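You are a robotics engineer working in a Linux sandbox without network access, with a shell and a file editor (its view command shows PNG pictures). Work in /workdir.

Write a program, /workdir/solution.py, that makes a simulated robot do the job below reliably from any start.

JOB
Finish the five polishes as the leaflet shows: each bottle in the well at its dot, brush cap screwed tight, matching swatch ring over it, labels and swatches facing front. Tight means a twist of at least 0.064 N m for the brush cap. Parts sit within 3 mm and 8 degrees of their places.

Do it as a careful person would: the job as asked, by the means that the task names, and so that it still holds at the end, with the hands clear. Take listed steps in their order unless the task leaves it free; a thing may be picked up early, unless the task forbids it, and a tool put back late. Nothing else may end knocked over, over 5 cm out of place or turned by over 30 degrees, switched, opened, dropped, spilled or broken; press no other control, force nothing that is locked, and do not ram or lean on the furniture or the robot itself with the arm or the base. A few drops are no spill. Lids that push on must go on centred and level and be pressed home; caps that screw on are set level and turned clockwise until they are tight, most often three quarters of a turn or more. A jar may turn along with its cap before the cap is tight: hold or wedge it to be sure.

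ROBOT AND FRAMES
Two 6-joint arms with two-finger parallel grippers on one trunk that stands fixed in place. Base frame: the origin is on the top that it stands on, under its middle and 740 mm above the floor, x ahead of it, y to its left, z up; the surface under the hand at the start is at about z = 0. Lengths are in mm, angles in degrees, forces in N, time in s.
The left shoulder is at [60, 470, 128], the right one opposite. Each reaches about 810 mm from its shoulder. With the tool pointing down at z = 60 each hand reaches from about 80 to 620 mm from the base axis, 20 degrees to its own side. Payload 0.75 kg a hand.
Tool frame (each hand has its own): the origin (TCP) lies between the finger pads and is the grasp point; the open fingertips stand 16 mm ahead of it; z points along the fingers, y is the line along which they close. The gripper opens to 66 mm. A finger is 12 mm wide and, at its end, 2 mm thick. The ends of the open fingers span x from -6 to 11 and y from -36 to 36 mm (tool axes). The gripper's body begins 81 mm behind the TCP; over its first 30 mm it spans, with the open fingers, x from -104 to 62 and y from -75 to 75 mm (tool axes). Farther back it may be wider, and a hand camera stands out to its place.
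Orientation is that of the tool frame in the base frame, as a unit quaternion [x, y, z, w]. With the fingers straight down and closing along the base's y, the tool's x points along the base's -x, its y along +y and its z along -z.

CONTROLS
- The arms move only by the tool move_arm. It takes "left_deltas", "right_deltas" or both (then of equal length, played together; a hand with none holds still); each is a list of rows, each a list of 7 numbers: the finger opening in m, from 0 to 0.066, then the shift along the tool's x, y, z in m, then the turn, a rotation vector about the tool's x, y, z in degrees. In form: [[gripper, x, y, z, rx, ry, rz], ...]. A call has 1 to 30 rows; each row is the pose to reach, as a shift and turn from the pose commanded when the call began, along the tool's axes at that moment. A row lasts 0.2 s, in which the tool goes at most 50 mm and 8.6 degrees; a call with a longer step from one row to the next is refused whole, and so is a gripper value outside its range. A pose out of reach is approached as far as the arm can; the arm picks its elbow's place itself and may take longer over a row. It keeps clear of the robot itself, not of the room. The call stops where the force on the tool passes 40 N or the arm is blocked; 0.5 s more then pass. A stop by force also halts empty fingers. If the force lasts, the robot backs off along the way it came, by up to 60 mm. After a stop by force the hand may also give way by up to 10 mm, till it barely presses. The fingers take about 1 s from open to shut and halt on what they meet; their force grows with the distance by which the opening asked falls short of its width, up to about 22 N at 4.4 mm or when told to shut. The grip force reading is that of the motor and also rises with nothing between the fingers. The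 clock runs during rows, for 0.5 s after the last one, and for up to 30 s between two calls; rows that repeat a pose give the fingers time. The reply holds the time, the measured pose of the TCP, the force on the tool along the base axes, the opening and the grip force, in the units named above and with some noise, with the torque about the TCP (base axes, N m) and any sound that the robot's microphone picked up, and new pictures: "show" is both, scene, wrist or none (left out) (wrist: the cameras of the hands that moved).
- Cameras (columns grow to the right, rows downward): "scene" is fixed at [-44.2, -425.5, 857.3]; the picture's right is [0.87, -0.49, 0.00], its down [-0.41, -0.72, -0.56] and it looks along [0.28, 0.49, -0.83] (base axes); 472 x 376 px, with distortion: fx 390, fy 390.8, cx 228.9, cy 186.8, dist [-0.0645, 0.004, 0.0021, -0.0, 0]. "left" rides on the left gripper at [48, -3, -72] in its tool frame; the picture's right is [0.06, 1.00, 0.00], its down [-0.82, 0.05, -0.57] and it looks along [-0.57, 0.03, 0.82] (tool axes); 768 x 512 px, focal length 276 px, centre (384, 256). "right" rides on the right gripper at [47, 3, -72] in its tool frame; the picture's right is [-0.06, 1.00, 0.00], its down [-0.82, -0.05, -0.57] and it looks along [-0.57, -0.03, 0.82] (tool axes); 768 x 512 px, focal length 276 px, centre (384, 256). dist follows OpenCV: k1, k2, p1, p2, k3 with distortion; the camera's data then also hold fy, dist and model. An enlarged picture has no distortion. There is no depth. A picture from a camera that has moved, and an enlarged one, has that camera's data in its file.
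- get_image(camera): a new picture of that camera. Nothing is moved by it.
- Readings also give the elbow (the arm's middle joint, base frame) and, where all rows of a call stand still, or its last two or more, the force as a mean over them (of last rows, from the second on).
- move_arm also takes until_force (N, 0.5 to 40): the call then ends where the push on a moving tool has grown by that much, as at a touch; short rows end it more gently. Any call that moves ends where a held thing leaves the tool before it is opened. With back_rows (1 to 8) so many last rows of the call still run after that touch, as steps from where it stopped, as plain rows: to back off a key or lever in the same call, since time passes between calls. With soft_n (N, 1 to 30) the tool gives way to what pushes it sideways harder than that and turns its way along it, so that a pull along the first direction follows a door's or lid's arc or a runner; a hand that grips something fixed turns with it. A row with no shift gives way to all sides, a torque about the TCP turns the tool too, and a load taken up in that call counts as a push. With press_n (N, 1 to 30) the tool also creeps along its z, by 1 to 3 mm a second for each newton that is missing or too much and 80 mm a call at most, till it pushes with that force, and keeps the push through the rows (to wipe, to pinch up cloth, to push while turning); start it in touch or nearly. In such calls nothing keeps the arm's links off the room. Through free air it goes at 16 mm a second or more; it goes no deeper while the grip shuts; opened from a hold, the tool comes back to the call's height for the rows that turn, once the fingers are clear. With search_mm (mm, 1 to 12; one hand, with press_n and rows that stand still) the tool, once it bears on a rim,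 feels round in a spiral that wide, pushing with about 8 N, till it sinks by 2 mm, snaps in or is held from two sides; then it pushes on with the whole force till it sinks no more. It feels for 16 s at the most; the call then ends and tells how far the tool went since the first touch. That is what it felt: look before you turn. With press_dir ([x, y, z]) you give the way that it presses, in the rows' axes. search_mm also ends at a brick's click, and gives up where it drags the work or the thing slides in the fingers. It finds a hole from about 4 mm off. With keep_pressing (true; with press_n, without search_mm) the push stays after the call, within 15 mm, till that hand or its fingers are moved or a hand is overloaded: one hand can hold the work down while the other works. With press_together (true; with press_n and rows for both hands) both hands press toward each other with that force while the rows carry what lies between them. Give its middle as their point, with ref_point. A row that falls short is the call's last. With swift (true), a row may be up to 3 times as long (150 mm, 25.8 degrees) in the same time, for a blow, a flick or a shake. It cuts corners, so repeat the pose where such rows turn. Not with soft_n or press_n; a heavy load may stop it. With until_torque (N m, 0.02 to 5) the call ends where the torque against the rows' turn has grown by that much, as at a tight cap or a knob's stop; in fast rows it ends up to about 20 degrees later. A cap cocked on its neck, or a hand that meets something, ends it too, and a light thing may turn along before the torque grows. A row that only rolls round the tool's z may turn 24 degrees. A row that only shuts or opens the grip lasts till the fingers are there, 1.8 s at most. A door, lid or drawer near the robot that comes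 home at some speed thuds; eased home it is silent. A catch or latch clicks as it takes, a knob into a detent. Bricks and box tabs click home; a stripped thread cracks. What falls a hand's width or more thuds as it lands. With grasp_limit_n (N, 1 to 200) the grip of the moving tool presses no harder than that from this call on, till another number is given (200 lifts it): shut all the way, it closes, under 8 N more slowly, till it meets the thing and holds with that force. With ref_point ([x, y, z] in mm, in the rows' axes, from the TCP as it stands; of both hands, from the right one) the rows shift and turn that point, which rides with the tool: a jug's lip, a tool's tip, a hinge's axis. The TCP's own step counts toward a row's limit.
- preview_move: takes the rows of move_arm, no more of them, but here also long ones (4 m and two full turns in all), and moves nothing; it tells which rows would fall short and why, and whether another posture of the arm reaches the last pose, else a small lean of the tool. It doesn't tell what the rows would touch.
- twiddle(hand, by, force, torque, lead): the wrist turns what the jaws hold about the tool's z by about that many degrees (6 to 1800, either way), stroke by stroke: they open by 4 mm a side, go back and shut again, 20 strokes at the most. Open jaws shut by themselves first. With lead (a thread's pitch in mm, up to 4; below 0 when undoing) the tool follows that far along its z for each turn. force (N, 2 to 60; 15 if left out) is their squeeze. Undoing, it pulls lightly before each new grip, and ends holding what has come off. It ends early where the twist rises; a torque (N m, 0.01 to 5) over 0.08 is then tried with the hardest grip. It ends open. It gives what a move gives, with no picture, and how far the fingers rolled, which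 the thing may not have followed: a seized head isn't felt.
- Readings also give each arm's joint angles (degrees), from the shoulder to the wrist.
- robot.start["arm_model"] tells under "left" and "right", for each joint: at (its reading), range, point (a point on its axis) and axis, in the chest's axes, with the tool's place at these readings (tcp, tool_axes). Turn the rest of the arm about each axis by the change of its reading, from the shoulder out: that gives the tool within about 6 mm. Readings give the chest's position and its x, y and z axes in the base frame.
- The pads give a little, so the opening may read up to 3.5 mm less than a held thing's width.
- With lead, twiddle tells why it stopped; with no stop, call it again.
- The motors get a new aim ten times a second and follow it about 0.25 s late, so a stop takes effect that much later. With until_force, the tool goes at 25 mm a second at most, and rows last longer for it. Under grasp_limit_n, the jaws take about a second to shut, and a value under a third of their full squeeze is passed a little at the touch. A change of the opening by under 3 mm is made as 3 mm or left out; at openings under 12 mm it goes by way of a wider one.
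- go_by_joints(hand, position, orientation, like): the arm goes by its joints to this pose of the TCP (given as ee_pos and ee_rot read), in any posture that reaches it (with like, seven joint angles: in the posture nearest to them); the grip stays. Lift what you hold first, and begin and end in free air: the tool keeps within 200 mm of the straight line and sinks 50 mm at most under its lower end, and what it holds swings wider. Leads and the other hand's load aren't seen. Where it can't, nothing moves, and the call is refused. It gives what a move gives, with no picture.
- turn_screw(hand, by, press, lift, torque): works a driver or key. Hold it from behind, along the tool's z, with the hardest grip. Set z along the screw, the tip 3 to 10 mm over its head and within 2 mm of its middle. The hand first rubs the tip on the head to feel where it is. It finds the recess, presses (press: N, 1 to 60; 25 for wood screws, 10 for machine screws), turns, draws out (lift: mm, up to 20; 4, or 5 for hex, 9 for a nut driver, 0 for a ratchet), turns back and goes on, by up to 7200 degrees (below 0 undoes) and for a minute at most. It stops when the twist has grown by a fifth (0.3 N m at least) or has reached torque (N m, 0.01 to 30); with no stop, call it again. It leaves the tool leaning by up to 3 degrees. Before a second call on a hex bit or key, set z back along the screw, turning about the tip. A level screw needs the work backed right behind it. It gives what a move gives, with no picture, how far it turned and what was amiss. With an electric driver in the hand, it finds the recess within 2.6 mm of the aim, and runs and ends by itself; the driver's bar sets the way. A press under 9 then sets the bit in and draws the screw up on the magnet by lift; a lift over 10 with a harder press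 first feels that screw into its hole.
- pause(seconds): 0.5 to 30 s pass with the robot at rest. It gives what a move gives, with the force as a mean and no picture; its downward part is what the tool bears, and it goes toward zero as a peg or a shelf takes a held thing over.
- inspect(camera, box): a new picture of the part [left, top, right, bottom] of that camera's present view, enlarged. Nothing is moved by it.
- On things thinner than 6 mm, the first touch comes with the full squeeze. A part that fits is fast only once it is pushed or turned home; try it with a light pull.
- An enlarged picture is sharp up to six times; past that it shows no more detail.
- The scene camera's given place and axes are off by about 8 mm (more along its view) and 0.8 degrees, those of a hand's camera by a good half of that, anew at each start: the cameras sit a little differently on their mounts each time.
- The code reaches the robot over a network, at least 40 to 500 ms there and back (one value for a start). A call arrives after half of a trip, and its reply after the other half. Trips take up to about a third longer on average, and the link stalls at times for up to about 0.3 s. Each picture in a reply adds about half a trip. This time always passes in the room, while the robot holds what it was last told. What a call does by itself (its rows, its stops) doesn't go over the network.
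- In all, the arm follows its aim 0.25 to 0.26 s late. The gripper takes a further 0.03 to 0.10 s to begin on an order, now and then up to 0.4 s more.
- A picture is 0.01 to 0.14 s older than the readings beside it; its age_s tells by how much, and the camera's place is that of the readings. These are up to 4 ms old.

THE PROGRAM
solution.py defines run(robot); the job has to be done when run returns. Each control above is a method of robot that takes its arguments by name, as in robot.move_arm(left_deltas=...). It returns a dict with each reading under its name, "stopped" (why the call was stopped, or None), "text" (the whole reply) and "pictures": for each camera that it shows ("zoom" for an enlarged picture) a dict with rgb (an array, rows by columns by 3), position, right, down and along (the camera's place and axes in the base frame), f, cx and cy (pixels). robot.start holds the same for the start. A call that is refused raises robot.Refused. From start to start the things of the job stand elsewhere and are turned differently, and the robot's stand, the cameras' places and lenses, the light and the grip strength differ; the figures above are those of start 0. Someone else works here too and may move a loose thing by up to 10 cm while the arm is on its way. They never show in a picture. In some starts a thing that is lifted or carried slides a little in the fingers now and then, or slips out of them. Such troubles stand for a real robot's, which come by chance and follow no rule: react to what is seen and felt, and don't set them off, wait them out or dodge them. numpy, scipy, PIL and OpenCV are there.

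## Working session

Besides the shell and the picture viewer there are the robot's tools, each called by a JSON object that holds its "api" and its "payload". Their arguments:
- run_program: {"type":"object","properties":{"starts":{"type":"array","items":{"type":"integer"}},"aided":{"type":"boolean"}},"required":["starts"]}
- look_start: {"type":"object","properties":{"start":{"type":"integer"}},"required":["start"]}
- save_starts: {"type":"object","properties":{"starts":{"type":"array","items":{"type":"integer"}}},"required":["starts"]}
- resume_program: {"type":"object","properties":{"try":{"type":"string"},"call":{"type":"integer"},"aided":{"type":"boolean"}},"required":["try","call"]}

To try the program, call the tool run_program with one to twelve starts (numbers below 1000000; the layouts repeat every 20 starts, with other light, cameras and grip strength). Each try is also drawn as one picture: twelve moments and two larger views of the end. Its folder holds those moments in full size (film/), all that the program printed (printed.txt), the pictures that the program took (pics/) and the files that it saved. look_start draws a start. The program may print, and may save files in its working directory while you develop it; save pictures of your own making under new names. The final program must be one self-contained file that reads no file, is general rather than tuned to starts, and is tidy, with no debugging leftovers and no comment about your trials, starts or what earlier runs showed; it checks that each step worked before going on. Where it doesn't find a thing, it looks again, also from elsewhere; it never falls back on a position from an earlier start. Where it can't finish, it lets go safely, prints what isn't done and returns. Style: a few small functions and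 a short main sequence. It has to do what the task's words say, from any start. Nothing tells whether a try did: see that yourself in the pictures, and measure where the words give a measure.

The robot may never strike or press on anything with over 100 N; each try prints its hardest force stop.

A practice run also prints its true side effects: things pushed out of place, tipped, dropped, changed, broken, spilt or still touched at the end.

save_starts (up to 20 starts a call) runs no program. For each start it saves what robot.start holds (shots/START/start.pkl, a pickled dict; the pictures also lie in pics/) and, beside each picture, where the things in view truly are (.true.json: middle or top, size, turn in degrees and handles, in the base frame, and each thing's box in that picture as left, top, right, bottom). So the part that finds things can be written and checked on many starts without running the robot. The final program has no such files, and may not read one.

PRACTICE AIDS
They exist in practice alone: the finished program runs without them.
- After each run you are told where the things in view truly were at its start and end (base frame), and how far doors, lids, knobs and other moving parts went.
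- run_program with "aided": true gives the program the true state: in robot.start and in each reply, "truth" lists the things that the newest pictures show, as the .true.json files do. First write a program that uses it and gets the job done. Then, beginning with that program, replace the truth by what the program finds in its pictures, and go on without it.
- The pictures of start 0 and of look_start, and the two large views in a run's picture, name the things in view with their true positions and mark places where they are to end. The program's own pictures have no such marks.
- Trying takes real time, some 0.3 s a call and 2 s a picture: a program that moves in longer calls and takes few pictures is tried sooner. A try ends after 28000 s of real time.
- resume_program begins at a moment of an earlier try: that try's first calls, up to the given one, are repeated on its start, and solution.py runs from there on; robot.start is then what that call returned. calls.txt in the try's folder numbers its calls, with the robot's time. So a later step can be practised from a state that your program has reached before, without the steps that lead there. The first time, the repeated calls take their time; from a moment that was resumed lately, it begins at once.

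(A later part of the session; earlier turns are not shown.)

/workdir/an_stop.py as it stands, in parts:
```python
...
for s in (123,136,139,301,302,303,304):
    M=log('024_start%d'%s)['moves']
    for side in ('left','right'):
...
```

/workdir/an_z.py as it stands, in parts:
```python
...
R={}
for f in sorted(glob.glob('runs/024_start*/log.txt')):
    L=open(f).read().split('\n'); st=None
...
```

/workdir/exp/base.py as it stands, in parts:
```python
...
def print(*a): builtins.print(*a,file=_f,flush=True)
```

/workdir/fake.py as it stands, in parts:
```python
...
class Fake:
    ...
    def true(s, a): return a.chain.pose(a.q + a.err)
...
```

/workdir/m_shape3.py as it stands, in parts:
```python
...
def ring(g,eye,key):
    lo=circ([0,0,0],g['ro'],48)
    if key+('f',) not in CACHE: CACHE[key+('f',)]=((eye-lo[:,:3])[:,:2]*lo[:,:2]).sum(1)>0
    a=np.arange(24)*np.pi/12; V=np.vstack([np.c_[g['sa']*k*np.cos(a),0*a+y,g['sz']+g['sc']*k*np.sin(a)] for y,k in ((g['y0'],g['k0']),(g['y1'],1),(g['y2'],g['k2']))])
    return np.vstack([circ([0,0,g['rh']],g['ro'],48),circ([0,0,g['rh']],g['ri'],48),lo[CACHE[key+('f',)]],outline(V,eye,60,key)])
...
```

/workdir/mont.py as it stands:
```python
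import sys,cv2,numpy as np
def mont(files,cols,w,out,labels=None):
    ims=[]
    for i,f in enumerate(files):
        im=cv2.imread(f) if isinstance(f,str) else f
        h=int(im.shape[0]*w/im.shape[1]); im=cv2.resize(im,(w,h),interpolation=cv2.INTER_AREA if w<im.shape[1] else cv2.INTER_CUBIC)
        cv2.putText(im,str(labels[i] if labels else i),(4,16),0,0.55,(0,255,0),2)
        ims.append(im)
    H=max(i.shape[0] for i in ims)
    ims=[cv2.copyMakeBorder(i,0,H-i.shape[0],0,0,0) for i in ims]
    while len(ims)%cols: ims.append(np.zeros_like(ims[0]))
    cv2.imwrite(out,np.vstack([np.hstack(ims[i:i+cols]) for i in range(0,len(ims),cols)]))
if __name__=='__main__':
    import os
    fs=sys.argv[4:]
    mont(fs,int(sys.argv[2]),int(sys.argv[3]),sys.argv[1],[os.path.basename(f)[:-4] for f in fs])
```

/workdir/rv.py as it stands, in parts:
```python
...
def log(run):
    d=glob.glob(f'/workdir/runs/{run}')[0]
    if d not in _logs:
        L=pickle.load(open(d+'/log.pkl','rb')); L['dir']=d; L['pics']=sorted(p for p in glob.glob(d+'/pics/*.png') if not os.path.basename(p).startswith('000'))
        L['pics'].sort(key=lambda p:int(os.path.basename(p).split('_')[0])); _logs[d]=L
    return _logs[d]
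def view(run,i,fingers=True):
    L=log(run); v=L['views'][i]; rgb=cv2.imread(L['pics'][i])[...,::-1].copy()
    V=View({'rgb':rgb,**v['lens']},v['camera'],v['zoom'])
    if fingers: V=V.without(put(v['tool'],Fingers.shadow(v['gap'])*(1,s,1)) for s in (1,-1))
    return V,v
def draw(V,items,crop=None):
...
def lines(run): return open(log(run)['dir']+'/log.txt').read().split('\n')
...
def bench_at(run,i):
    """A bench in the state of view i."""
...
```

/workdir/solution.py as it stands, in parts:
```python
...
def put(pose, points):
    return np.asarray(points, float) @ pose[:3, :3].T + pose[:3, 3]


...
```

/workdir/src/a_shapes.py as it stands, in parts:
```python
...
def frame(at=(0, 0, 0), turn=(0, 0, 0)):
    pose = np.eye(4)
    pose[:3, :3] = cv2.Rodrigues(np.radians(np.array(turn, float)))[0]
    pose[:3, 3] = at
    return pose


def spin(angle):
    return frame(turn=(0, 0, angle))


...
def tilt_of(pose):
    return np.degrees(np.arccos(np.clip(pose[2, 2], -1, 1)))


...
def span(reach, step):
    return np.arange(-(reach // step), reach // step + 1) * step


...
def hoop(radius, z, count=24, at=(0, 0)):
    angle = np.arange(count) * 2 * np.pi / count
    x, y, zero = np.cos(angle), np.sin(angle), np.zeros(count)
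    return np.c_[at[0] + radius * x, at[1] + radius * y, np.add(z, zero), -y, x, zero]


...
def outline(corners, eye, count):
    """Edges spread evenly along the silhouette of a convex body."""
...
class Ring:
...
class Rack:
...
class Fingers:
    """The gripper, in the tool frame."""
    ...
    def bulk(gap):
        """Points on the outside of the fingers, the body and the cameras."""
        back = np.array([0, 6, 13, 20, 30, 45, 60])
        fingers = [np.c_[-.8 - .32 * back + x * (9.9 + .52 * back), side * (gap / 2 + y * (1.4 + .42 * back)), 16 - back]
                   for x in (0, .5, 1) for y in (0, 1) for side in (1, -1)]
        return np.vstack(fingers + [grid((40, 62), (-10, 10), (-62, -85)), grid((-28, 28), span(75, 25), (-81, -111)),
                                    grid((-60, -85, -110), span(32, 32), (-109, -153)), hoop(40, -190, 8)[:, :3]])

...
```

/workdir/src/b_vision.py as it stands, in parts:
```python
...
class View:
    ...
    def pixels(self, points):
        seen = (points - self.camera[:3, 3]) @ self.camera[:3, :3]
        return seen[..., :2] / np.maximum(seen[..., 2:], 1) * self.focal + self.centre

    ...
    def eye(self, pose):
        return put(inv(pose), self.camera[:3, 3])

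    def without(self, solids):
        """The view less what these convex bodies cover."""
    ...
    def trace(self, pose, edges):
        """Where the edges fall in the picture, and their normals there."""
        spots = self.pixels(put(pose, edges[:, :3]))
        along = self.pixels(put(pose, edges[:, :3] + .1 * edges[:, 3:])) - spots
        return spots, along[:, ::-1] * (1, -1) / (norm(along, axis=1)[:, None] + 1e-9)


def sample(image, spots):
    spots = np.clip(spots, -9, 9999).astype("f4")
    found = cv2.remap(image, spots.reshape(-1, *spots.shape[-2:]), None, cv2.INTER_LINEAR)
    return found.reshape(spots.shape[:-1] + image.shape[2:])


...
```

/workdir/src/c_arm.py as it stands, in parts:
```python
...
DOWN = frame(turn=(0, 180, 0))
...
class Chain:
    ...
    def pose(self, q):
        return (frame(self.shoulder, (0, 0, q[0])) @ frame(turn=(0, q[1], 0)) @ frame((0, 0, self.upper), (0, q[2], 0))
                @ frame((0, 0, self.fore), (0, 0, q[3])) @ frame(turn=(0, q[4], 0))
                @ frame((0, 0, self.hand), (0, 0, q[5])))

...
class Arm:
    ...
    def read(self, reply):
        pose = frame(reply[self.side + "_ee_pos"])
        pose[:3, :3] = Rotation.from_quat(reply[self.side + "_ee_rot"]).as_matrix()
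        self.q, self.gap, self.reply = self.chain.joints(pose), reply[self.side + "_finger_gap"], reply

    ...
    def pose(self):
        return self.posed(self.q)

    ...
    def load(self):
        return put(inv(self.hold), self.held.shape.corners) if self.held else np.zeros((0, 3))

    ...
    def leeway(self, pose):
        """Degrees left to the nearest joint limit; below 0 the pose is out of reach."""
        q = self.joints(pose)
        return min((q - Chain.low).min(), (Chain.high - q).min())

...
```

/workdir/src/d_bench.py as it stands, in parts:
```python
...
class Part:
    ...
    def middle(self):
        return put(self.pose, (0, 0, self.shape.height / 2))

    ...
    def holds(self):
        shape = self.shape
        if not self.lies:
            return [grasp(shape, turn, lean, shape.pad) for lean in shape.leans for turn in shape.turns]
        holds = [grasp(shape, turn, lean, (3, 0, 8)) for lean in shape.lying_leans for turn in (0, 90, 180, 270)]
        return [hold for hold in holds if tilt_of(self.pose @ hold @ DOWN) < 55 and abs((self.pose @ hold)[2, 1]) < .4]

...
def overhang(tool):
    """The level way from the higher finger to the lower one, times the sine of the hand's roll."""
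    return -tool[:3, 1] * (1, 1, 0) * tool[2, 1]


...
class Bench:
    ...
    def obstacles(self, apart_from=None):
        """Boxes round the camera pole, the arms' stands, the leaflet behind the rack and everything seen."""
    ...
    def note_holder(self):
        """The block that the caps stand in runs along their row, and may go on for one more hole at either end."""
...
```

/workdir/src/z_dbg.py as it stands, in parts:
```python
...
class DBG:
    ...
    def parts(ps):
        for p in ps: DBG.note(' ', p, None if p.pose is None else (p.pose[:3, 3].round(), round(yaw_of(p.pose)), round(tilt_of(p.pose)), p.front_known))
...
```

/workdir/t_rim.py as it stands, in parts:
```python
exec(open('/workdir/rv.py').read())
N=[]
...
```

View /tmp/m.png

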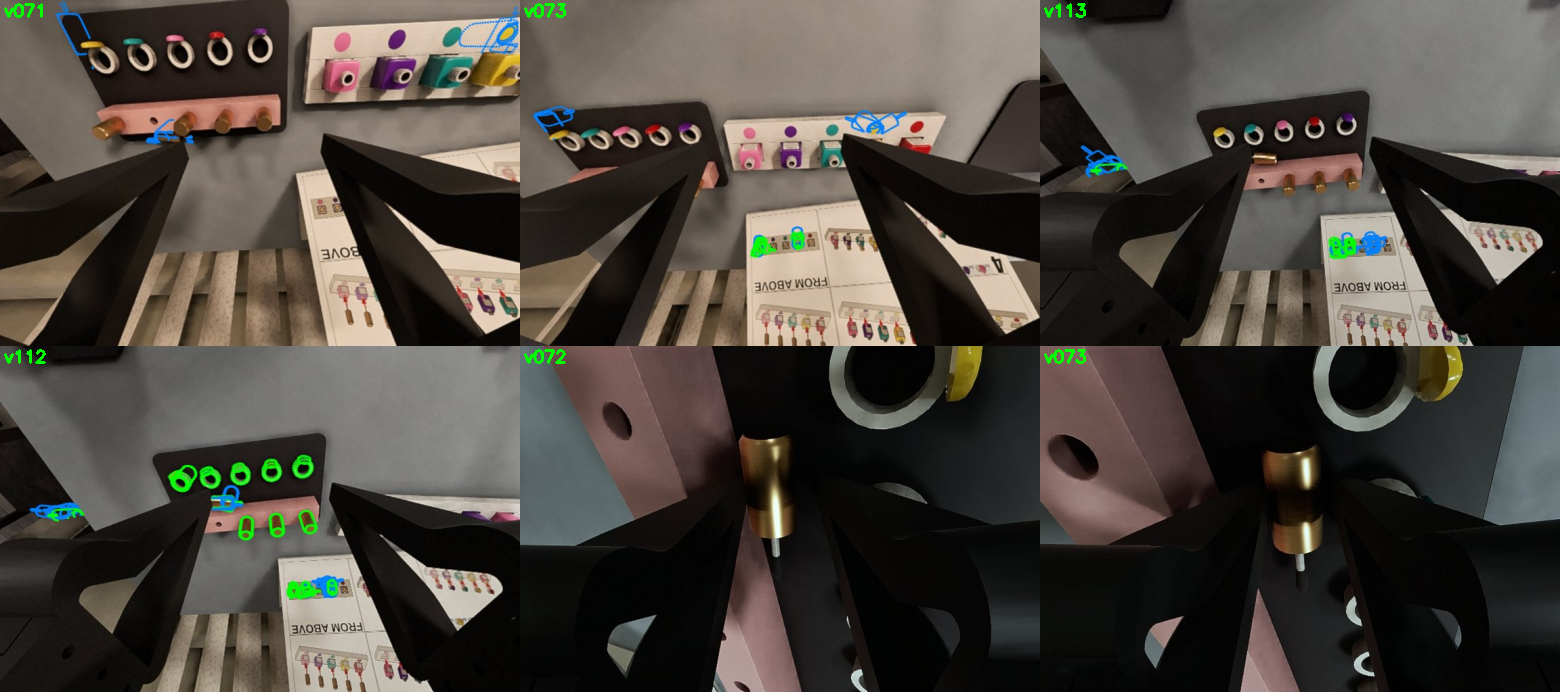

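```bash
cd /workdir && cat > t_ly.py <<'E'
exec(open('/workdir/rv.py').read())
for s,i in ((123,87),(301,70),(307,137),(304,70),(303,87)):
    run='024_start%d'%s; b,arm=bench_at(run,i)
    first=next(k for k,v in enumerate(log(run)['views']) if sum(p is not None for p in v['parts'][5:10])>=5 or k==i)
    b0,_=bench_at(run,first); b0.note_holder(); b.holder=b0.holder
    for c in b.caps:
        if c.pose is not None and c.lies and c.middle[1]>-550:
            boxes=b.obstacles(c); a=b.right
            print(s,'in holder frame',put(b.holder[0],c.middle),'axis',(b.holder[0]@c.pose)[:3,2])
            for h in c.holds():
                if tilt_of(c.pose@h@DOWN)<15:
                    out=''
                    for roll in (0,12,-12,23,-23,30,-30):
                        tool=c.tool(spin(roll)@h); tool=frame(4*overhang(tool))@tool
                        pts=put(tool,Fingers.bulk(c.opening))
                        rooms=(abs(pts@boxes[0][:,:3,:3].transpose(0,2,1)+boxes[0][:,None,:3,3])-boxes[1]).max(2).min(1)
                        out+=' %d: %.1f(%d) lw%.0f'%(roll,rooms.min(),rooms.argmin(),a.leeway(tool))
                    print(out)
E
python3 t_ly.py; sed -n '/v70 PLAN/,/v79 see/p' runs/024_start304/log.txt | grep -vE "settle" | cut -c1-150 | tail -14;  sed -n '/seat_cap pink/,/TROUBLE/p' runs/024_start303/log.txt | head -5 | cut -c1-140
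```

```text
123 in holder frame [ -0.39 -24.86  -3.96] axis [ 0.99  0.11 -0.02]
 0: -11.1(1) lw38 12: -7.4(1) lw49 -12: -13.9(1) lw26 23: -3.5(1) lw42 -23: -13.6(1) lw17 30: -19.4(4) lw35 -30: -14.4(1) lw15
 0: -11.1(1) lw38 12: -7.2(1) lw50 -12: -14.0(1) lw26 23: -3.3(1) lw43 -23: -13.4(1) lw14 30: -1.5(1) lw35 -30: -14.4(1) lw-6
301 in holder frame [-16.69  23.86  -4.15] axis [ 1.   -0.04  0.02]
 0: -11.4(1) lw27 12: -12.9(1) lw35 -12: -8.0(1) lw21 23: -14.3(1) lw42 -23: -4.0(1) lw15 30: -14.3(1) lw45 -30: -2.4(1) lw12
 0: -11.5(1) lw26 12: -13.0(1) lw34 -12: -8.0(1) lw20 23: -14.3(1) lw41 -23: -3.9(1) lw-4 30: -14.3(1) lw45 -30: -2.4(1) lw0
307 in holder frame [-83.85  24.07  -4.3 ] axis [ 0.92 -0.39 -0.01]
 0: -11.4(1) lw36 12: -13.7(1) lw45 -12: -8.7(1) lw26 23: -14.3(1) lw48 -23: -5.0(1) lw21 30: -13.9(1) lw41 -30: -2.1(1) lw21
 0: -11.4(1) lw36 12: -12.8(1) lw44 -12: -8.1(1) lw21 23: -13.7(1) lw48 -23: -4.4(1) lw-2 30: -14.2(1) lw41 -30: -2.0(1) lw-4
304 in holder frame [-66.81  26.22  -4.7 ] axis [-0.99  0.12  0.  ]
 0: -11.7(1) lw14 12: -6.6(1) lw7 -12: -14.3(1) lw21 23: -2.7(1) lw-3 -23: -13.1(1) lw28 30: -0.9(1) lw-1 -30: -13.8(1) lw32
 0: -11.7(1) lw15 12: -6.8(1) lw8 -12: -14.4(1) lw22 23: -2.9(1) lw3 -23: -13.0(1) lw28 30: -0.9(1) lw-0 -30: -13.8(1) lw32
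303 in holder frame [  0.04 -35.39  -6.26] axis [-1.    0.05 -0.01]
 0: -3.4(1) lw38 12: -7.6(1) lw24 -12: 1.9(1) lw46 23: -11.7(1) lw3 -23: 3.9(4) lw42 30: -11.6(1) lw-9 -30: -4.3(4) lw37
 0: -3.4(1) lw38 12: -7.6(1) lw27 -12: -0.4(4) lw47 23: -11.6(1) lw21 -23: -26.2(4) lw41 30: -11.8(1) lw19 -30: -46.3(4) lw37
2936 c1813 v430 END 19.14 [217.03  16.21  45.3 ] 0.00 [72.38 44.63 60.87 -0.67 71.3  77.86]
2937 c1815 v431 in hand teal ring 0.61 0.61 [-0.08  0.12 -0.03  1.59  0.63  2.16]
2937 c1815 v431 see gold cap 0.00 [-1.18  4.66  2.74  1.11 -0.18 -0.6 ]
2940 c1817 v432 TROUBLE the rack is not as it was
2942 c1819 v432 ===== hang_ring teal
2942 c1819 v432 END 15.53 [216.53  15.82  45.3 ] 0.00 [73.05 43.84 62.29 -2.29 69.85 81.16]
2944 c1821 v433 in hand teal ring 0.75 0.75 [-0.03  0.06  0.18 -0.07  0.38 -1.71]
2944 c1821 v433 see gold cap 0.00 [-0.68  4.38  3.93 -1.07 -1.95 -0.69]
2946 c1823 v434 TROUBLE the rack is not as it was
2950 c1827 v434 END 1.51 [130.   -60.82   0.7 ] 0.00 [ 81.74  31.3   93.11  -3.76  52.45 100.71]
2953 c1829 v435 in hand teal ring 0.75 0.75 [-0.06 -0.   -0.02 -0.32  0.34  1.45]
2958 c1833 v435 lowered -4 [0.15 1.41 4.7 ] [-1.1, -1.7, 9.1]
2963 c1837 v436 see teal ring 0.89 [-0.38  0.06 -0.86  0.51  0.14 -0.95]
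2971 c1842 v436 FINISHED cpu 384.96
 600 c448 v89 ===== seat_cap pink
 600 c448 v89 PLAN gold cap 24 33.49 right lean 90.00 [ 34.31  25.5  102.67  -0.35  52.81 129.34]
 604 c450 v90 see gold cap 0.00 [ 5.53  3.32  5.24 -0.28  3.3  -0.03]
 604 c450 v90 TROUBLE the gold cap is no longer where it was
 607 c452 v90 ===== seat_cap pink
```

```bash
cd /workdir && grep -E "spot gold cap 1" runs/024_start303/log.txt | head -3 | cut -c1-90; grep -E "stray gold" runs/024_start303/log.txt | sed 's/array//; s/  */ /g' | awk '$7>0.35' | cut -c1-80 | head -24;  python3 mont.py /tmp/m.png 4 400 runs/024_start303/v090.jpg runs/024_start303/v09[123].jpg
```

```text
 246 c150 v37 spot gold cap 1 0.64 [ 364.35 -241.07   12.93]
 246 c150 v37 spot gold cap 1 0.39 [ 382.18 -591.73   13.76]
 250 c152 v38 spot gold cap 1 0.21 [ 354.23 -630.76   13.73]
 612 c455 v92 stray gold cap 0.74 (([ 353., -276., 16.]), 91)
 637 c462 v95 stray gold cap 0.67 (([ 356., -275., 6.]), 109)
 637 c463 v96 stray gold cap 0.62 (([ 357., -275., 5.]), 108)
 644 c466 v98 stray gold cap 0.71 (([ 352., -273., 8.]), 110)
 644 c467 v99 stray gold cap 0.67 (([ 352., -276., 14.]), 92)
 652 c470 v101 stray gold cap 0.49 (([ 361., -273., 6.]), 104)
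 652 c471 v102 stray gold cap 0.39 (([ 339., -251., 43.]), 136)
 652 c472 v103 stray gold cap 0.63 (([ 381., -604., 24.]), 117)
 662 c475 v105 stray gold cap 0.67 (([ 353., -283., 6.]), 135)
 662 c476 v106 stray gold cap 0.70 (([ 353., -283., 6.]), 136)
 673 c481 v109 stray gold cap 0.62 (([ 351., -258., 6.]), 119)
 673 c482 v110 stray gold cap 0.64 (([ 351., -274., 13.]), 93)
 685 c487 v113 stray gold cap 0.40 (([ 384., -712., 15.]), 90)
 698 c494 v117 stray gold cap 0.50 (([ 347., -279., 31.]), 134)
 698 c495 v118 stray gold cap 0.50 (([ 350., -285., 19.]), 95)
 698 c496 v119 stray gold cap 0.53 (([478., -7., -3.]), 14)
 698 c497 v120 stray gold cap 0.60 (([476., -4., -0.]), 16)
 712 c500 v122 stray gold cap 0.64 (([494., -10., 20.]), 130)
 729 c512 v128 stray gold cap 0.39 (([499., -57., 11.]), 87)
 749 c524 v136 stray gold cap 0.59 (([288., 126., 13.]), 78)
 749 c527 v139 stray gold cap 0.53 (([247., 719., 24.]), 73)
 761 c530 v141 stray gold cap 0.37 (([241., 701., 30.]), 130)
 761 c532 v143 stray gold cap 0.38 (([240., 702., 30.]), 131)
 775 c538 v146 stray gold cap 0.66 (([ 356., -275., 5.]), 110)
```

View /tmp/m.png

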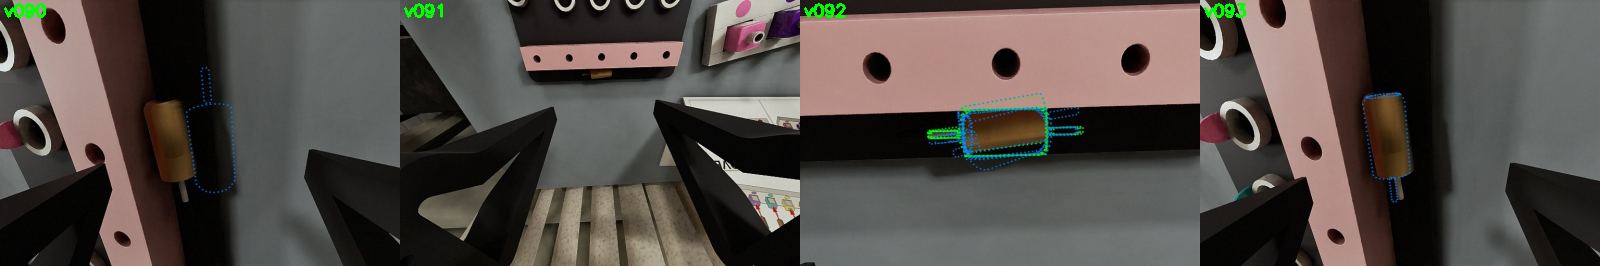

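```bash
cd /workdir && grep -E " v(90|93|1[0-9][0-9]) see gold" runs/024_start303/log.txt | head -5 | cut -c1-100; grep -E "PLAN gold.*lean (90|65|115)" -A1 runs/0*_start*/log.txt | grep "see gold" | sed 's/runs.//; s/.log.txt//' | cut -c1-90; cat > t_ly2.py <<'E'
exec(open('/workdir/rv.py').read())
ims=[]
for run,i in (('024_start303',93),('024_start303',92),('024_start304',71),('024_start304',76)):
    V,v=view(run,i); b,arm=bench_at(run,i+1)
    c=[c for c in b.caps if c.pose is not None and c.lies]; c=c[0] if c else [c for c in bench_at(run,i)[0].caps if c.pose is not None and c.lies][0]
    V.rgb=(255*(V.rgb/255.)**.5).astype('u1')
    ims.append(cv2.resize(draw(V,[(LyingCap,c.pose)],(c.middle,38)),(400,400)))
cv2.imwrite('/tmp/m.png',np.hstack(ims))
E
python3 t_ly2.py
```

```text
 604 c450 v90 see gold cap 0.00 [ 5.53  3.32  5.24 -0.28  3.3  -0.03]
 629 c457 v93 see gold cap 0.36 [ 6.1  -1.91 -2.12  4.36  3.17 -0.2 ]
1051 c647 v194 see gold cap 0.99 [ 0.54 -0.21 -0.7   0.56 -0.97 -1.2 ]
1108 c675 v195 see gold cap 0.97 [ 0.31  2.05 -5.53  0.05 -0.05 -1.25]
1116 c678 v196 see gold cap 0.90 [ 1.25  1.76  1.67  0.57  0.62 -0.63]
019_start124- 676 c449 v96 see gold cap 0.82 [ 0.55  0.71 -0.18  0.25  0.11 -0.42]
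019_start124- 698 c462 v97 see gold cap 0.83 [ 0.03  0.15 -0.23 -0.    0.03 -1.14]
019_start132- 447 c347 v75 see gold cap 0.70 [ 4.14  2.86 -0.62 -2.39  2.89 -0.3 ]
024_start139-1140 c652 v106 see gold cap 0.38 [ 3.81  1.79 -1.42  2.15 -1.67 -0.08]
024_start139-1156 c662 v111 see gold cap 0.33 [ 2.88  3.11 -2.    1.93 -0.24  0.02]
024_start139-1173 c672 v116 see gold cap 0.41 [ 3.78  5.16 -2.06  0.49 -1.23 -0.18]
024_start139-1189 c682 v121 see gold cap 0.43 [ 3.24  1.36 -3.77 -2.49  0.41 -0.02]
024_start139-1250 c713 v134 see gold cap 0.43 [ 3.03  2.43 -3.97 -0.84  0.91 -0.07]
024_start139-1309 c746 v148 see gold cap 0.49 [ 2.66  2.64 -1.73  2.54 -0.06  0.  ]
024_start301- 457 c332 v63 see gold cap 0.00 [ 3.12  1.37 -1.41  0.48 -1.19  0.  ]
024_start302-1739 c1007 v199 see gold cap 0.62 [ 1.46  2.51  0.81  0.02 -0.34  0.  ]
024_start302-2125 c1248 v335 see gold cap 0.58 [-0.64  0.07 -2.57  2.91 -0.63 -0.13]
024_start302-2164 c1274 v348 see gold cap 0.63 [-1.   -1.18 -0.8  -0.54 -0.2  -0.02]
024_start303- 604 c450 v90 see gold cap 0.00 [ 5.53  3.32  5.24 -0.28  3.3  -0.03]
024_start303- 629 c457 v93 see gold cap 0.36 [ 6.1  -1.91 -2.12  4.36  3.17 -0.2 ]
024_start304- 506 c332 v71 see gold cap 0.62 [-4.25 -0.12 -2.14  1.27 -0.6   0.  ]
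024_start304- 547 c356 v76 see gold cap 0.84 [ 1.57 -0.39 -1.34 -0.17  0.33 -0.  ]
024_start304-1005 c614 v129 see gold cap 0.33 [ 2.37  0.46 -9.62 -0.6   1.51 -0.04]
024_start307-1819 c945 v286 see gold cap 0.00 [-0.67 11.18  1.16 -3.8   0.58  0.  ]
024_start307-1883 c976 v300 see gold cap 0.63 [ 1.92  0.15  0.18 -2.65 -2.06  0.24]
024_start307-2306 c1176 v381 see gold cap 0.00 [ 1.28 -1.06 -9.62 -0.28  1.25 -0.11]
024_start307-2372 c1203 v394 see gold cap 0.00 [-0.25 -3.73 -9.39  0.11  3.93 -1.59]
024_start307-2431 c1228 v405 see gold cap 0.00 [ 1.01 -3.5  -9.3   1.1   0.38 -0.04]
024_start307-2494 c1254 v417 see gold cap 0.00 [ -0.66  -2.62 -10.24   0.17   1.9   -0.15]
024_start307-2958 c1530 v538 see gold cap 0.00 [-1.19  0.1  -6.24 -0.43  4.83 -1.52]
024_start307-3633 c1829 v665 see gold cap 0.00 [ 9.49 -0.25  6.51 -1.88 -0.29  0.  ]
```

View /tmp/m.png

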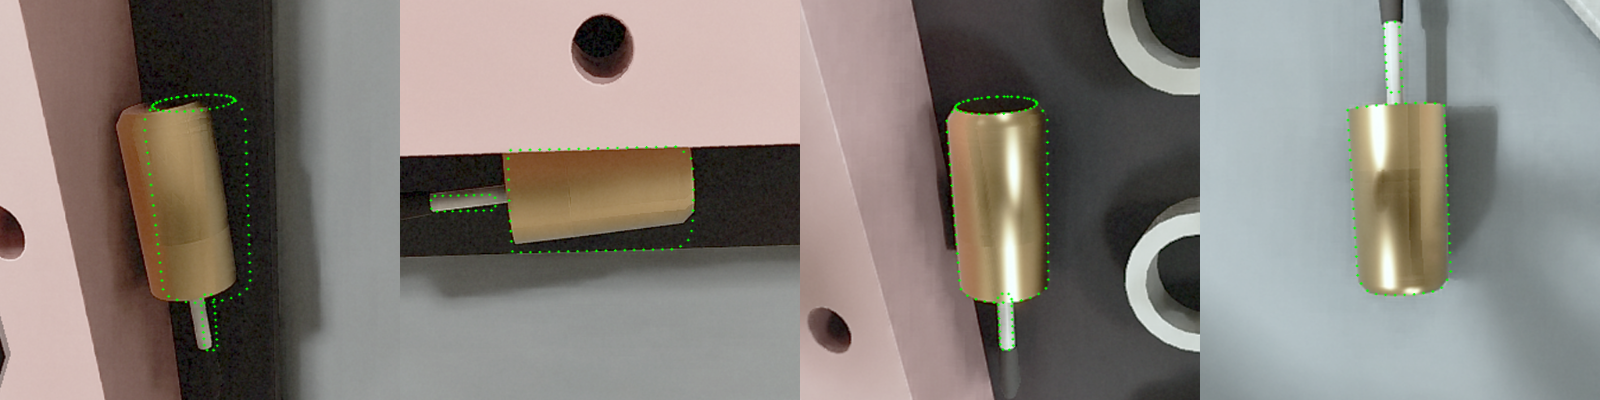

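```bash
cd /workdir && grep -E "red bottle" runs/024_start307/log.txt | sed 's/array//' | head -9 | cut -c1-120; grep -E "pink ring" runs/024_start136/log.txt | sed 's/array//' | grep -v spot | head -8 | cut -c1-120; grep -E "yellow ring" runs/024_start139/log.txt | sed 's/array//' | grep -v spot | head -6 | cut -c1-120; python3 mont.py /tmp/m.png 4 400 runs/024_start307/v014.jpg runs/024_start136/v150.jpg runs/024_start139/v172.jpg runs/024_start302/v061.jpg
```

```text
  44 c24 v10 spot red bottle 0 0.80 [295.66 235.3   10.28]
  44 c24 v10 see red bottle 0.83 [-1.14  0.83  2.69  0.12  0.05 -2.29]
  44 c24 v10   red bottle (([295., 236.,  13.]), -97, 0, True)
  44 c24 v10 PLAN red bottle 40 3.38 left lean 0.00 [-45.14  17.05 108.96   2.71  51.86 -38.47]
  48 c26 v11 see red bottle 0.97 [ 1.71  1.64 -3.81 -0.11 -0.15 -0.54]
  64 c36 v12 in hand red bottle 0.85 0.82 [-0.45  0.1  -1.69 -0.21 -0.19  0.34]
  72 c43 v13 see red bottle 0.90 [-0.16  0.02 -0.37 -0.33 -0.08 -0.81]
  72 c43 v13 PLAN red bottle 1 2.83 right lean 0.00 [81.57 41.21 72.77  1.9  67.85 -5.43]
  80 c46 v14 see red bottle 0.09 [-6.99 -5.26  0.73  0.2   0.29 -5.87]
 343 c187 v44   pink ring (([ 300., -358.,    7.]), -85, 0, True)
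1191 c731 v149 PLAN pink ring 1 42.74 right lean 20.00 [  21.11   20.55  111.46    4.3    67.82 -166.16]
1202 c735 v150 see pink ring 0.14 [  0.53   1.1   -0.06   0.14   0.09 -13.92]
1202 c735 v150 TROUBLE the pink ring is no longer where it was
1213 c741 v152 stray pink ring 0.83 (([ 300., -358.,    8.]), 2)
1213 c741 v152   pink ring (([ 300., -358.,    8.]), -88, 2, True)
1213 c741 v152 PLAN pink ring 1 42.47 right lean 20.00 [  20.14   21.06  110.78    5.55   68.99 -165.23]
1222 c744 v153 see pink ring 0.13 [ 0.4   0.5  -1.33  0.86  0.06 -8.44]
 274 c147 v35   yellow ring (([ 268., -327.,    8.]), -98, 0, True)
1456 c830 v171 PLAN yellow ring 40 17.25 right lean 0.00 [  35.21    6.14  128.03   -1.25   49.24 -134.28]
1474 c834 v172 see yellow ring 0.06 [-1.24 -0.79 -0.19  0.25 -0.24  0.86]
1474 c834 v172 TROUBLE the yellow ring is no longer where it was
1484 c840 v174 stray yellow ring 0.79 (([ 268., -326.,    8.]), 1)
1484 c840 v174   yellow ring (([ 268., -326.,    8.]), -100, 1, True)
```

View /tmp/m.png

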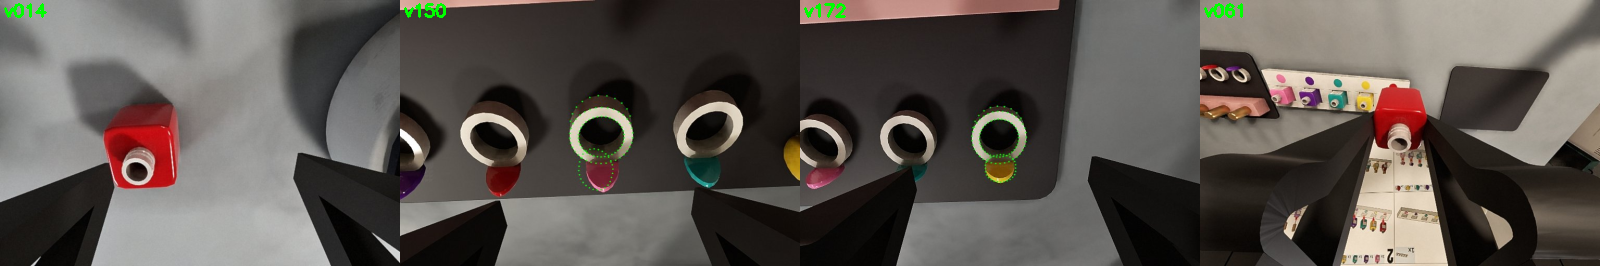

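```bash
cd /workdir && grep -E "calibrated|misfit" runs/024_start307/log.txt | cut -c1-220; sed -n '/v14 TROUBLE/,/v2[0-9] TROUBLE/p' runs/024_start307/log.txt | sed 's/array//' | grep -v "==" | head -12 | cut -c1-120;  sed -n '/stand_bottle red/,/v66 /p' runs/024_start302/log.txt | grep -E "rack|PLAN|END|in hand" | cut -c1-130 | head; cat > t_hue.py <<'E'
exec(open('/workdir/rv.py').read())
for run,i,k in (('024_start136',150,14),('024_start139',172,11),('024_start139',198,14)):
    V,v=view(run,i); pose=v['parts'][k]
    print(run,[sample(V.hsv,V.pixels(put(pose,Ring.painted))).round(2).tolist()][0][::2], 'ring top',np.median(sample(V.image,V.pixels(put(pose,hoop(11.6,9)[:,:3]))),0))
E
python3 t_hue.py | sed -E 's/([0-9]\.[0-9][0-9])[0-9]+/\1/g'
```

```text
  19 c11 v4 misfit [0.45 0.29 0.46 0.97 0.47]
  19 c11 v4 calibrated right 5 [ 0.04  0.47 -0.14 -1.97 -2.57 -1.96] [ 3.74 -5.2  -3.89] [ 0.    0.01  2.67 -0.18  0.11  0.  ] [414.56   1.32] 84.09
  39 c22 v9 misfit [0.6  1.06 0.62 1.9  0.46]
  39 c22 v9 calibrated left 5 [ 0.07 -0.18 -0.36 -1.89  2.57 -0.12] [ 1.57  0.44 -0.51] [ 0.01  0.    3.35 -0.05  0.6  -0.  ] [388.69  -0.63] 84.30
  80 c46 v14 TROUBLE the red bottle is no longer where it was
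  90 c52 v16 stray red bottle 0.94 (([129.,   1.,   4.]), 0)
  90 c52 v16   red bottle (([129.,   1.,   4.]), 1, 0, False)
 100 c55 v17 see red bottle 0.71 [ 1.37 -0.07 -1.46  0.02 -0.23 -0.97]
 100 c55 v17 see teal bottle 0.00 [-3.98  2.67 -0.02 -0.    0.    0.  ]
 103 c57 v18 see red bottle 0.76 [ 0.01 -0.64 -0.78 -0.27 -0.24  0.41]
 103 c57 v18 see teal bottle 0.00 [-3.28  2.2  -0.02 -0.    0.    0.  ]
 108 c59 v19 see red bottle 0.79 [-0.34  0.33 -0.34  0.26 -0.07 -1.31]
 108 c59 v19 see teal bottle 0.00 [-4.7   3.15 -0.02 -0.    0.    0.  ]
 108 c59 v19 PLAN red bottle 1 2.80 right lean 0.00 [81.61 41.39 72.54  1.79 68.1  -5.03]
 116 c62 v20 see red bottle 0.13 [-6.83 -5.69 -0.73 -0.19  0.03 -4.37]
 116 c62 v20 TROUBLE the red bottle is no longer where it was
 502 c296 v58 PLAN red bottle 1 2.64 left lean 0.00 [-47.47  24.63  98.65   3.05  57.33  98.17]
 518 c305 v59 END 1.23 [354.96  46.77   9.58] 0.00 [-56.39  47.29  60.63   2.32  72.85 127.22]
 520 c307 v60 in hand red bottle 0.85 0.82 [ 0.17 -0.87 -1.04  0.01 -0.2   0.31]
 520 c307 v60 see rack 0.41 [ 0.59 -0.22 -0.86  0.08  0.06 -0.23]
 528 c310 v61 TROUBLE the rack is not as it was
 530 c312 v61 END 2.13 [355.64  47.56   9.3 ] 0.00 [-56.24  47.41  60.27   2.44  73.27 127.48]
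 537 c315 v62 in hand red bottle 0.34 0.83 [-0.02  0.54 -3.7   1.47  0.11  0.04]
 537 c315 v62 see rack 0.43 [ 1.37 -1.19 -0.58  0.03 -0.02 -0.29]
 545 c318 v63 TROUBLE the rack is not as it was
 547 c320 v63 END 3.22 [355.48  47.55   9.3 ] 0.00 [-55.72  47.78  58.88   1.15  75.08 128.42]
024_start136 [[349.17, 0.72, 0.41], [348.25, 0.72, 0.43], [349.19, 0.72, 0.43], [349.13, 0.73, 0.40], [350.32, 0.68, 0.44]] ring top [218.81 206.56 188.26]
024_start139 [[37.61, 0.94, 0.43], [37.43, 0.97, 0.46], [37.61, 0.95, 0.44], [37.29, 0.87, 0.44], [39.49, 0.94, 0.49]] ring top [201.01 189.9  176.45]
024_start139 [[347.39, 0.70, 0.43], [347.72, 0.70, 0.47], [347.33, 0.70, 0.44], [347.86, 0.68, 0.44], [343.95, 0.62, 0.54]] ring top [162.14 148.19 135.89]
```

```bash
cd /workdir && cat > t_hue.py <<'E'
exec(open('/workdir/rv.py').read())
import json
def true_rack(s):
    for f in glob.glob(f'shots/{s}/pics/*scene*.true.json'):
        d=json.load(open(f)); d=d['things'] if isinstance(d,dict) and 'things' in d else d
        for t in (d if isinstance(d,list) else d.values()):
            if 'rack' in t['name']: return np.array(t['centre'][:2])
for d in sorted(glob.glob('runs/019_start*')+glob.glob('runs/024_start*')):
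    run=d[5:]; L=log(run); out=''
    for ks,shape in (((0,4,1),Bottle),((10,14,11),Ring)):
      for k in ks:
        i=next((i for i,v in enumerate(L['views']) if v['parts'][k] is not None),None)
        if i is None: continue
        V,_=view(run,i-1); h=sample(V.hsv,V.pixels(put(L['views'][i]['parts'][k],shape.painted)))
        out+=' %4.0f/%.2f'%(np.median((h[:,0]+180)%360-180),np.median(h[:,1]))
      out+=' |'
    cal=[np.array(re.findall(r'\[([^\]]*)\]',l)[-1].split(),float)-true_rack(int(run.split('start')[1])%20) for l in lines(run) if 'calibrated' in l]
    print(run[:3],run[-3:],out,*[c.round() for c in cal])
E
python3 t_hue.py
```

```text
019 121    -2/0.91  -25/0.49   47/0.82 |   -1/0.84  -25/0.40   47/0.65 | [-5.  1.] [ 1. -1.]
019 123    -1/0.95  -23/0.53   44/0.81 |   -1/0.88  -26/0.47   47/0.84 | [-1.  3.] [ 2. -7.]
019 124    -1/0.93  -28/0.47   46/0.84 |   -2/0.90  -27/0.50   50/0.82 | [-2. -3.] [0. 3.]
019 125    -1/0.91  -19/0.55   43/0.77 |   -2/0.89  -30/0.46   52/0.78 | [-1. -1.] [ 5. 11.]
019 130    -2/0.92  -26/0.51   45/0.76 |   -2/0.89  -30/0.46   50/0.82 | [-7. 10.] [-2.  2.]
019 132    -2/0.89  -25/0.51   49/0.75 |   -2/0.95  -33/0.47   54/0.81 | [ 19. -12.] [6. 1.]
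019 136    -1/0.91  -22/0.48   43/0.84 |   -1/0.94  -21/0.53   45/0.89 | [-2.  3.] [6. 5.]
019 139    -2/0.94  -22/0.53   47/0.83 |   -1/0.91  -26/0.48   50/0.79 | [11.  3.] [-1.  4.]
024 123    -1/0.94  -23/0.54   43/0.71 |   -1/0.90  -26/0.47   48/0.86 | [-0.  3.] [ 2. -8.]
024 136    -1/0.92  -21/0.48   43/0.85 |   -1/0.94  -20/0.54   45/0.88 | [-2.  4.] [6. 7.]
024 139    -2/0.95  -22/0.54   47/0.83 |   -1/0.89  -26/0.48   49/0.81 | [12.  4.] [-1.  4.]
024 301    -1/0.92  -25/0.53   45/0.83 |   -1/0.86  -21/0.53   48/0.83 | [-6.  1.] [1. 1.]
024 302    -1/0.89  -20/0.42   44/0.83 |   -0/0.93  -15/0.51   46/0.84 | [ 6. -5.] [-6. -4.]
024 303    -1/0.95  -21/0.52   44/0.81 |   -1/0.89  -27/0.48   48/0.87 | [0. 6.] [ 1. -4.]
024 304    -1/0.92  -27/0.43   47/0.82 |   -2/0.87  -38/0.41   56/0.78 | [-3. -3.] [1. 4.]
024 307    -1/0.90  -20/0.52   44/0.81 |   -1/0.94  -22/0.52   49/0.83 | [15. -5.] [-11.  -7.]
```

```bash
cd /workdir && grep -h "see rack" runs/024_start*/log.txt runs/019_start*/log.txt | awk '{printf "%.1f\n",$6}' | sort | uniq -c | tr '\n' ';'; cat > t_hold.py <<'E'
exec(open('/workdir/rv.py').read())
for d in sorted(glob.glob('runs/019_start*')+glob.glob('runs/024_start*')):
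    run=d[5:]; L=log(run)
    i=next((i for i,v in enumerate(L['views']) if sum(p is not None for p in v['parts'][5:10])>=3),None)
    if i is None: continue
    caps=sorted([p[:3,3] for p in L['views'][i]['parts'][5:10] if p is not None and tilt_of(p)<9],key=lambda p:p[1])
    V,_=view(run,i-1); u=(caps[-1]-caps[0])/norm(caps[-1]-caps[0]); n=np.cross(u,(0,0,1))
    o=''
    for off in ((0,0,0),-n*15-(0,0,15)):
        h=sample(V.hsv,V.pixels(np.array([c+u*23+off for c in caps[:-1]]))); o+=' %.0f/%.2f'%(np.median((h[:,0]+180)%360-180),np.median(h[:,1]))
    print(run[-3:],o,end=' |')
E
python3 t_hold.py; python3 mont.py /tmp/m.png 2 560 runs/024_start302/v060.jpg runs/024_start302/v062.jpg
```

```text
      3 0.4;      2 0.5;      4 0.6;     27 0.7;     57 0.8;     52 0.9;     37 1.0;121  9/0.28 10/0.33 |123  9/0.32 9/0.35 |124  4/0.30 2/0.30 |125  7/0.30 5/0.32 |130  6/0.28 4/0.31 |132  2/0.24 -2/0.25 |136  10/0.38 8/0.40 |139  8/0.34 7/0.34 |123  9/0.33 7/0.35 |136  10/0.37 9/0.39 |139  8/0.34 7/0.34 |301  8/0.33 7/0.36 |302  15/0.42 13/0.45 |303  9/0.32 8/0.33 |304  6/0.21 2/0.23 |307  9/0.35 8/0.37 |
```

View /tmp/m.png

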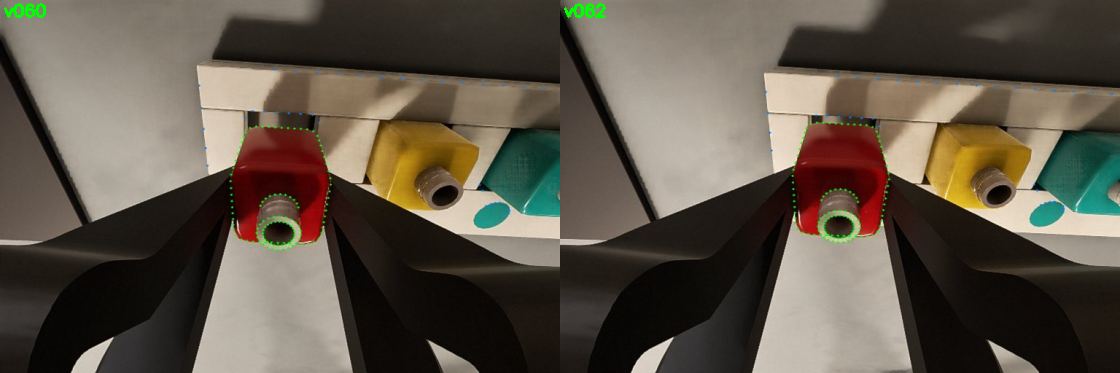

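```bash
cd /workdir && cat > t_yaw.py <<'E'
exec(open('/workdir/rv.py').read())
class Swatch(Ring):
    @staticmethod
    def edges(eye): return outline(Ring.body, eye, 48)
def scan(V,pose,angles=span(40,2)):
    out=[]
    for a in angles:
        p=pose@spin(a); e=Swatch.edges(V.eye(p)); sp,n=V.trace(p,e); x,y=n.T; c=sample(V.clear,sp)
        out.append(((sample(V.grain,sp)*np.c_[x*x-y*y,2*x*y]).sum(1)*c).sum()/max(c.sum(),20))
    return angles,np.array(out)
ims=[]
for d in sorted(glob.glob('runs/019_start*')+glob.glob('runs/024_start*')):
    run=d[5:]; out=''
    for l in lines(run):
        w=l.split()
        if '=====' in l: col=w[5]
        if ' RING ' in l:
            i=int(w[2][1:]); k=10+Rack.colours.index(col); L=log(run)
            if i+1>=len(L['views']): continue
            V,v=view(run,i); b,arm=bench_at(run,i+1); ring=b.parts[k]
            if ring.pose is None or arm.held is ring: continue
            U=V.without(put(c.pose,c.shape.solids[0]) for c in b.caps if c.pose is not None and norm(put(c.pose,(0,0,20))-V.camera[:3,3])<norm(put(ring.pose,(0,-15,20))-V.camera[:3,3]))
            a,s=scan(U,ring.pose); side=np.degrees(np.arctan2(*(V.eye(ring.pose)[:2]*(1,-1))))
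            far=s[abs(a-a[s.argmax()])>8].max()
            out+=' %s%d(%.0f): %d %.2f/%.2f;'%(col[:2],i,side,a[s.argmax()],s.max(),far)
            if abs(a[s.argmax()])>4 and len(ims)<8: ims.append(cv2.resize(draw(U,[(Swatch,ring.pose),(Swatch,ring.pose@spin(a[s.argmax()]))],(ring.middle,34)),(300,300)))
    print(run[-3:],out)
cv2.imwrite('/tmp/m.png',np.vstack([np.hstack((ims+[ims[0]*0]*8)[k:k+4]) for k in (0,4)]))
E
python3 t_yaw.py
```

```text
121  re118(2): 2 0.59/0.29;
123  te206(-8): 6 0.57/0.35; te208(-6): -2 0.49/0.30; te211(-10): 4 0.55/0.35;
124 
125  te105(175): 10 0.05/0.02; pu108(178): 6 0.08/0.07;
130  re93(-179): 18 0.00/0.00; ye99(-2): -2 0.51/0.41; te102(9): -4 0.55/0.46; pu105(174): 2 0.05/0.00;
132  re121(1): 2 0.54/0.26;
136 
139 
123  re101(-176): 24 0.03/0.01; te114(-4): -2 0.54/0.36; pu117(178): 12 0.05/0.01; ye128(-172): 16 0.01/0.00;
136  te176(-3): -2 0.49/0.25; re179(-2): 2 0.48/0.31; pi199(15): 2 0.49/0.30;
139  ye183(-11): 2 0.58/0.31; te189(3): 2 0.54/0.28; pu213(3): -2 0.51/0.33;
301  re88(7): 0 0.35/0.18; ye94(1): -4 0.58/0.41; pu106(177): -16 0.02/0.02; pu108(-11): 6 0.50/0.33; te117(180): 12 0.08/0.03; pu130(-180): 16 0.06/0.04;
302  re387(8): -4 0.62/0.36; ye390(-4): 0 0.53/0.34;
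303  re209(17): 0 0.50/0.35; ye217(-179): -10 0.12/0.12; pu231(-1): 16 0.59/0.28;
304  re374(-1): 2 0.49/0.29;
307 
```

View /tmp/m.png

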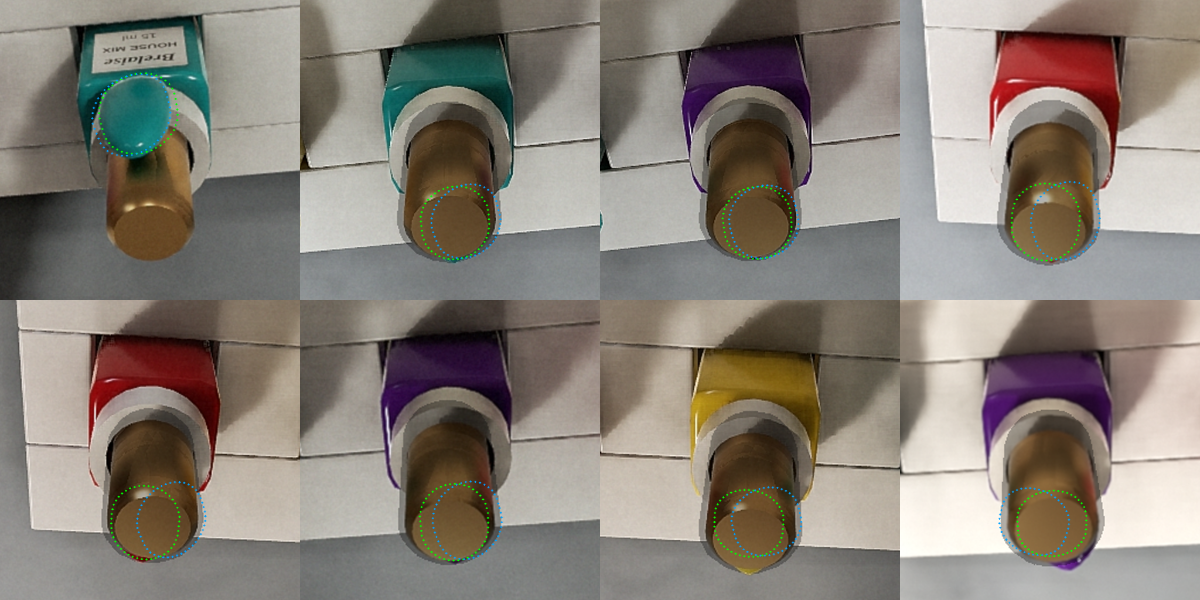

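```bash
cd /workdir && cat > t_sw.py <<'E'
exec(open('/workdir/rv.py').read())
from scipy.optimize import minimize
data=[]
for d in sorted(glob.glob('runs/019_start*')+glob.glob('runs/024_start*')):
    run=d[5:]; L=log(run); seen=0
    for l in lines(run):
        w=l.split()
        if '=====' in l: col=w[5]
        board=' see ' in l and w[5]=='ring' and float(w[6])>.8 and L['views'][int(w[2][1:])]['zoom']>1.5 and seen<2
        if ' RING ' in l or board:
            if board: col2=w[4]
            else: col2=col
            i=int(w[2][1:]); k=10+Rack.colours.index(col2)
            if i+1>=len(L['views']): continue
            V,v=view(run,i); pose=L['views'][i+1]['parts'][k]
            if pose is None or (pose[2,3]>20)==board or L['views'][i+1]['held'] is not None and not board: continue
            if not board and V.eye(pose)[1]>0: continue
            seen+=board
            V.hsv=V.image=None; V.rgb=V.rgb if len(data)%7==0 else None
            data.append((V,pose,board))
print(len(data),sum(b for _,_,b in data))
def body(p):
    w,h,zc,y0,y1,y2,tap,pt,lean=p; a=np.arange(32)*2*np.pi/32; c,s=np.cos(a),np.sin(a)
    x=c*(1-tap*s)*(1-pt*np.clip(s,0,1)**4); z=s
    return np.vstack([np.c_[w*k*x,y+lean*z+0*x,zc+h*k*z] for y,k in ((y0,1),(y1,1),(y2,.42))])
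def score(V,pose,B,angles):
    out=[]
    for a in angles:
        p=pose@spin(a); sp,n=V.trace(p,outline(B,V.eye(p),48)); x,y=n.T; c=sample(V.clear,sp)
        out.append(((sample(V.grain,sp)*np.c_[x*x-y*y,2*x*y]).sum(1)*c).sum()/max(c.sum(),20))
    return np.array(out)
p0=np.array([7.8,12.5,11.8,-12.8,-15.9,-17.2,0,0,0]); sc=np.array([.5,.7,.7,.7,.7,.7,.08,.12,.7])
for rnd in range(2):
    B=body(p0); A=span(18,1.5)
    data=[(V,pose@spin(A[score(V,pose,B,A).argmax()]),b) for V,pose,b in data]
    f=lambda u:-np.mean([score(V,pose,body(p0+u*sc),[0])[0] for V,pose,_ in data])
    r=minimize(f,np.zeros(9),method='Nelder-Mead',options=dict(initial_simplex=np.vstack([np.zeros(9),np.eye(9)]),maxfev=350))
    print(f(np.zeros(9)),r.fun,p0+r.x*sc); p0=p0+r.x*sc
class S:
    @staticmethod
    def edges(eye): return outline(body(p0),eye,60)
ims=[cv2.resize(draw(V,[(S,pose)],(put(pose,(0,-12,12)),22)),(260,260)) for V,pose,_ in data if V.rgb is not None][:6]
cv2.imwrite('/tmp/m.png',np.hstack(ims))
E
time python3 t_sw.py
```

```text
38 16
-0.5394505252586183 -0.6422785576436627 [  7.05  12.52  12.83 -13.11 -15.75 -17.41   0.15   0.02   0.19]
-0.6478361107721906 -0.6504284845168171 [  7.03  12.81  13.02 -13.35 -15.58 -17.09   0.17   0.1    0.24]
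real	0m23.268s
user	0m20.519s
sys	0m0.770s
```

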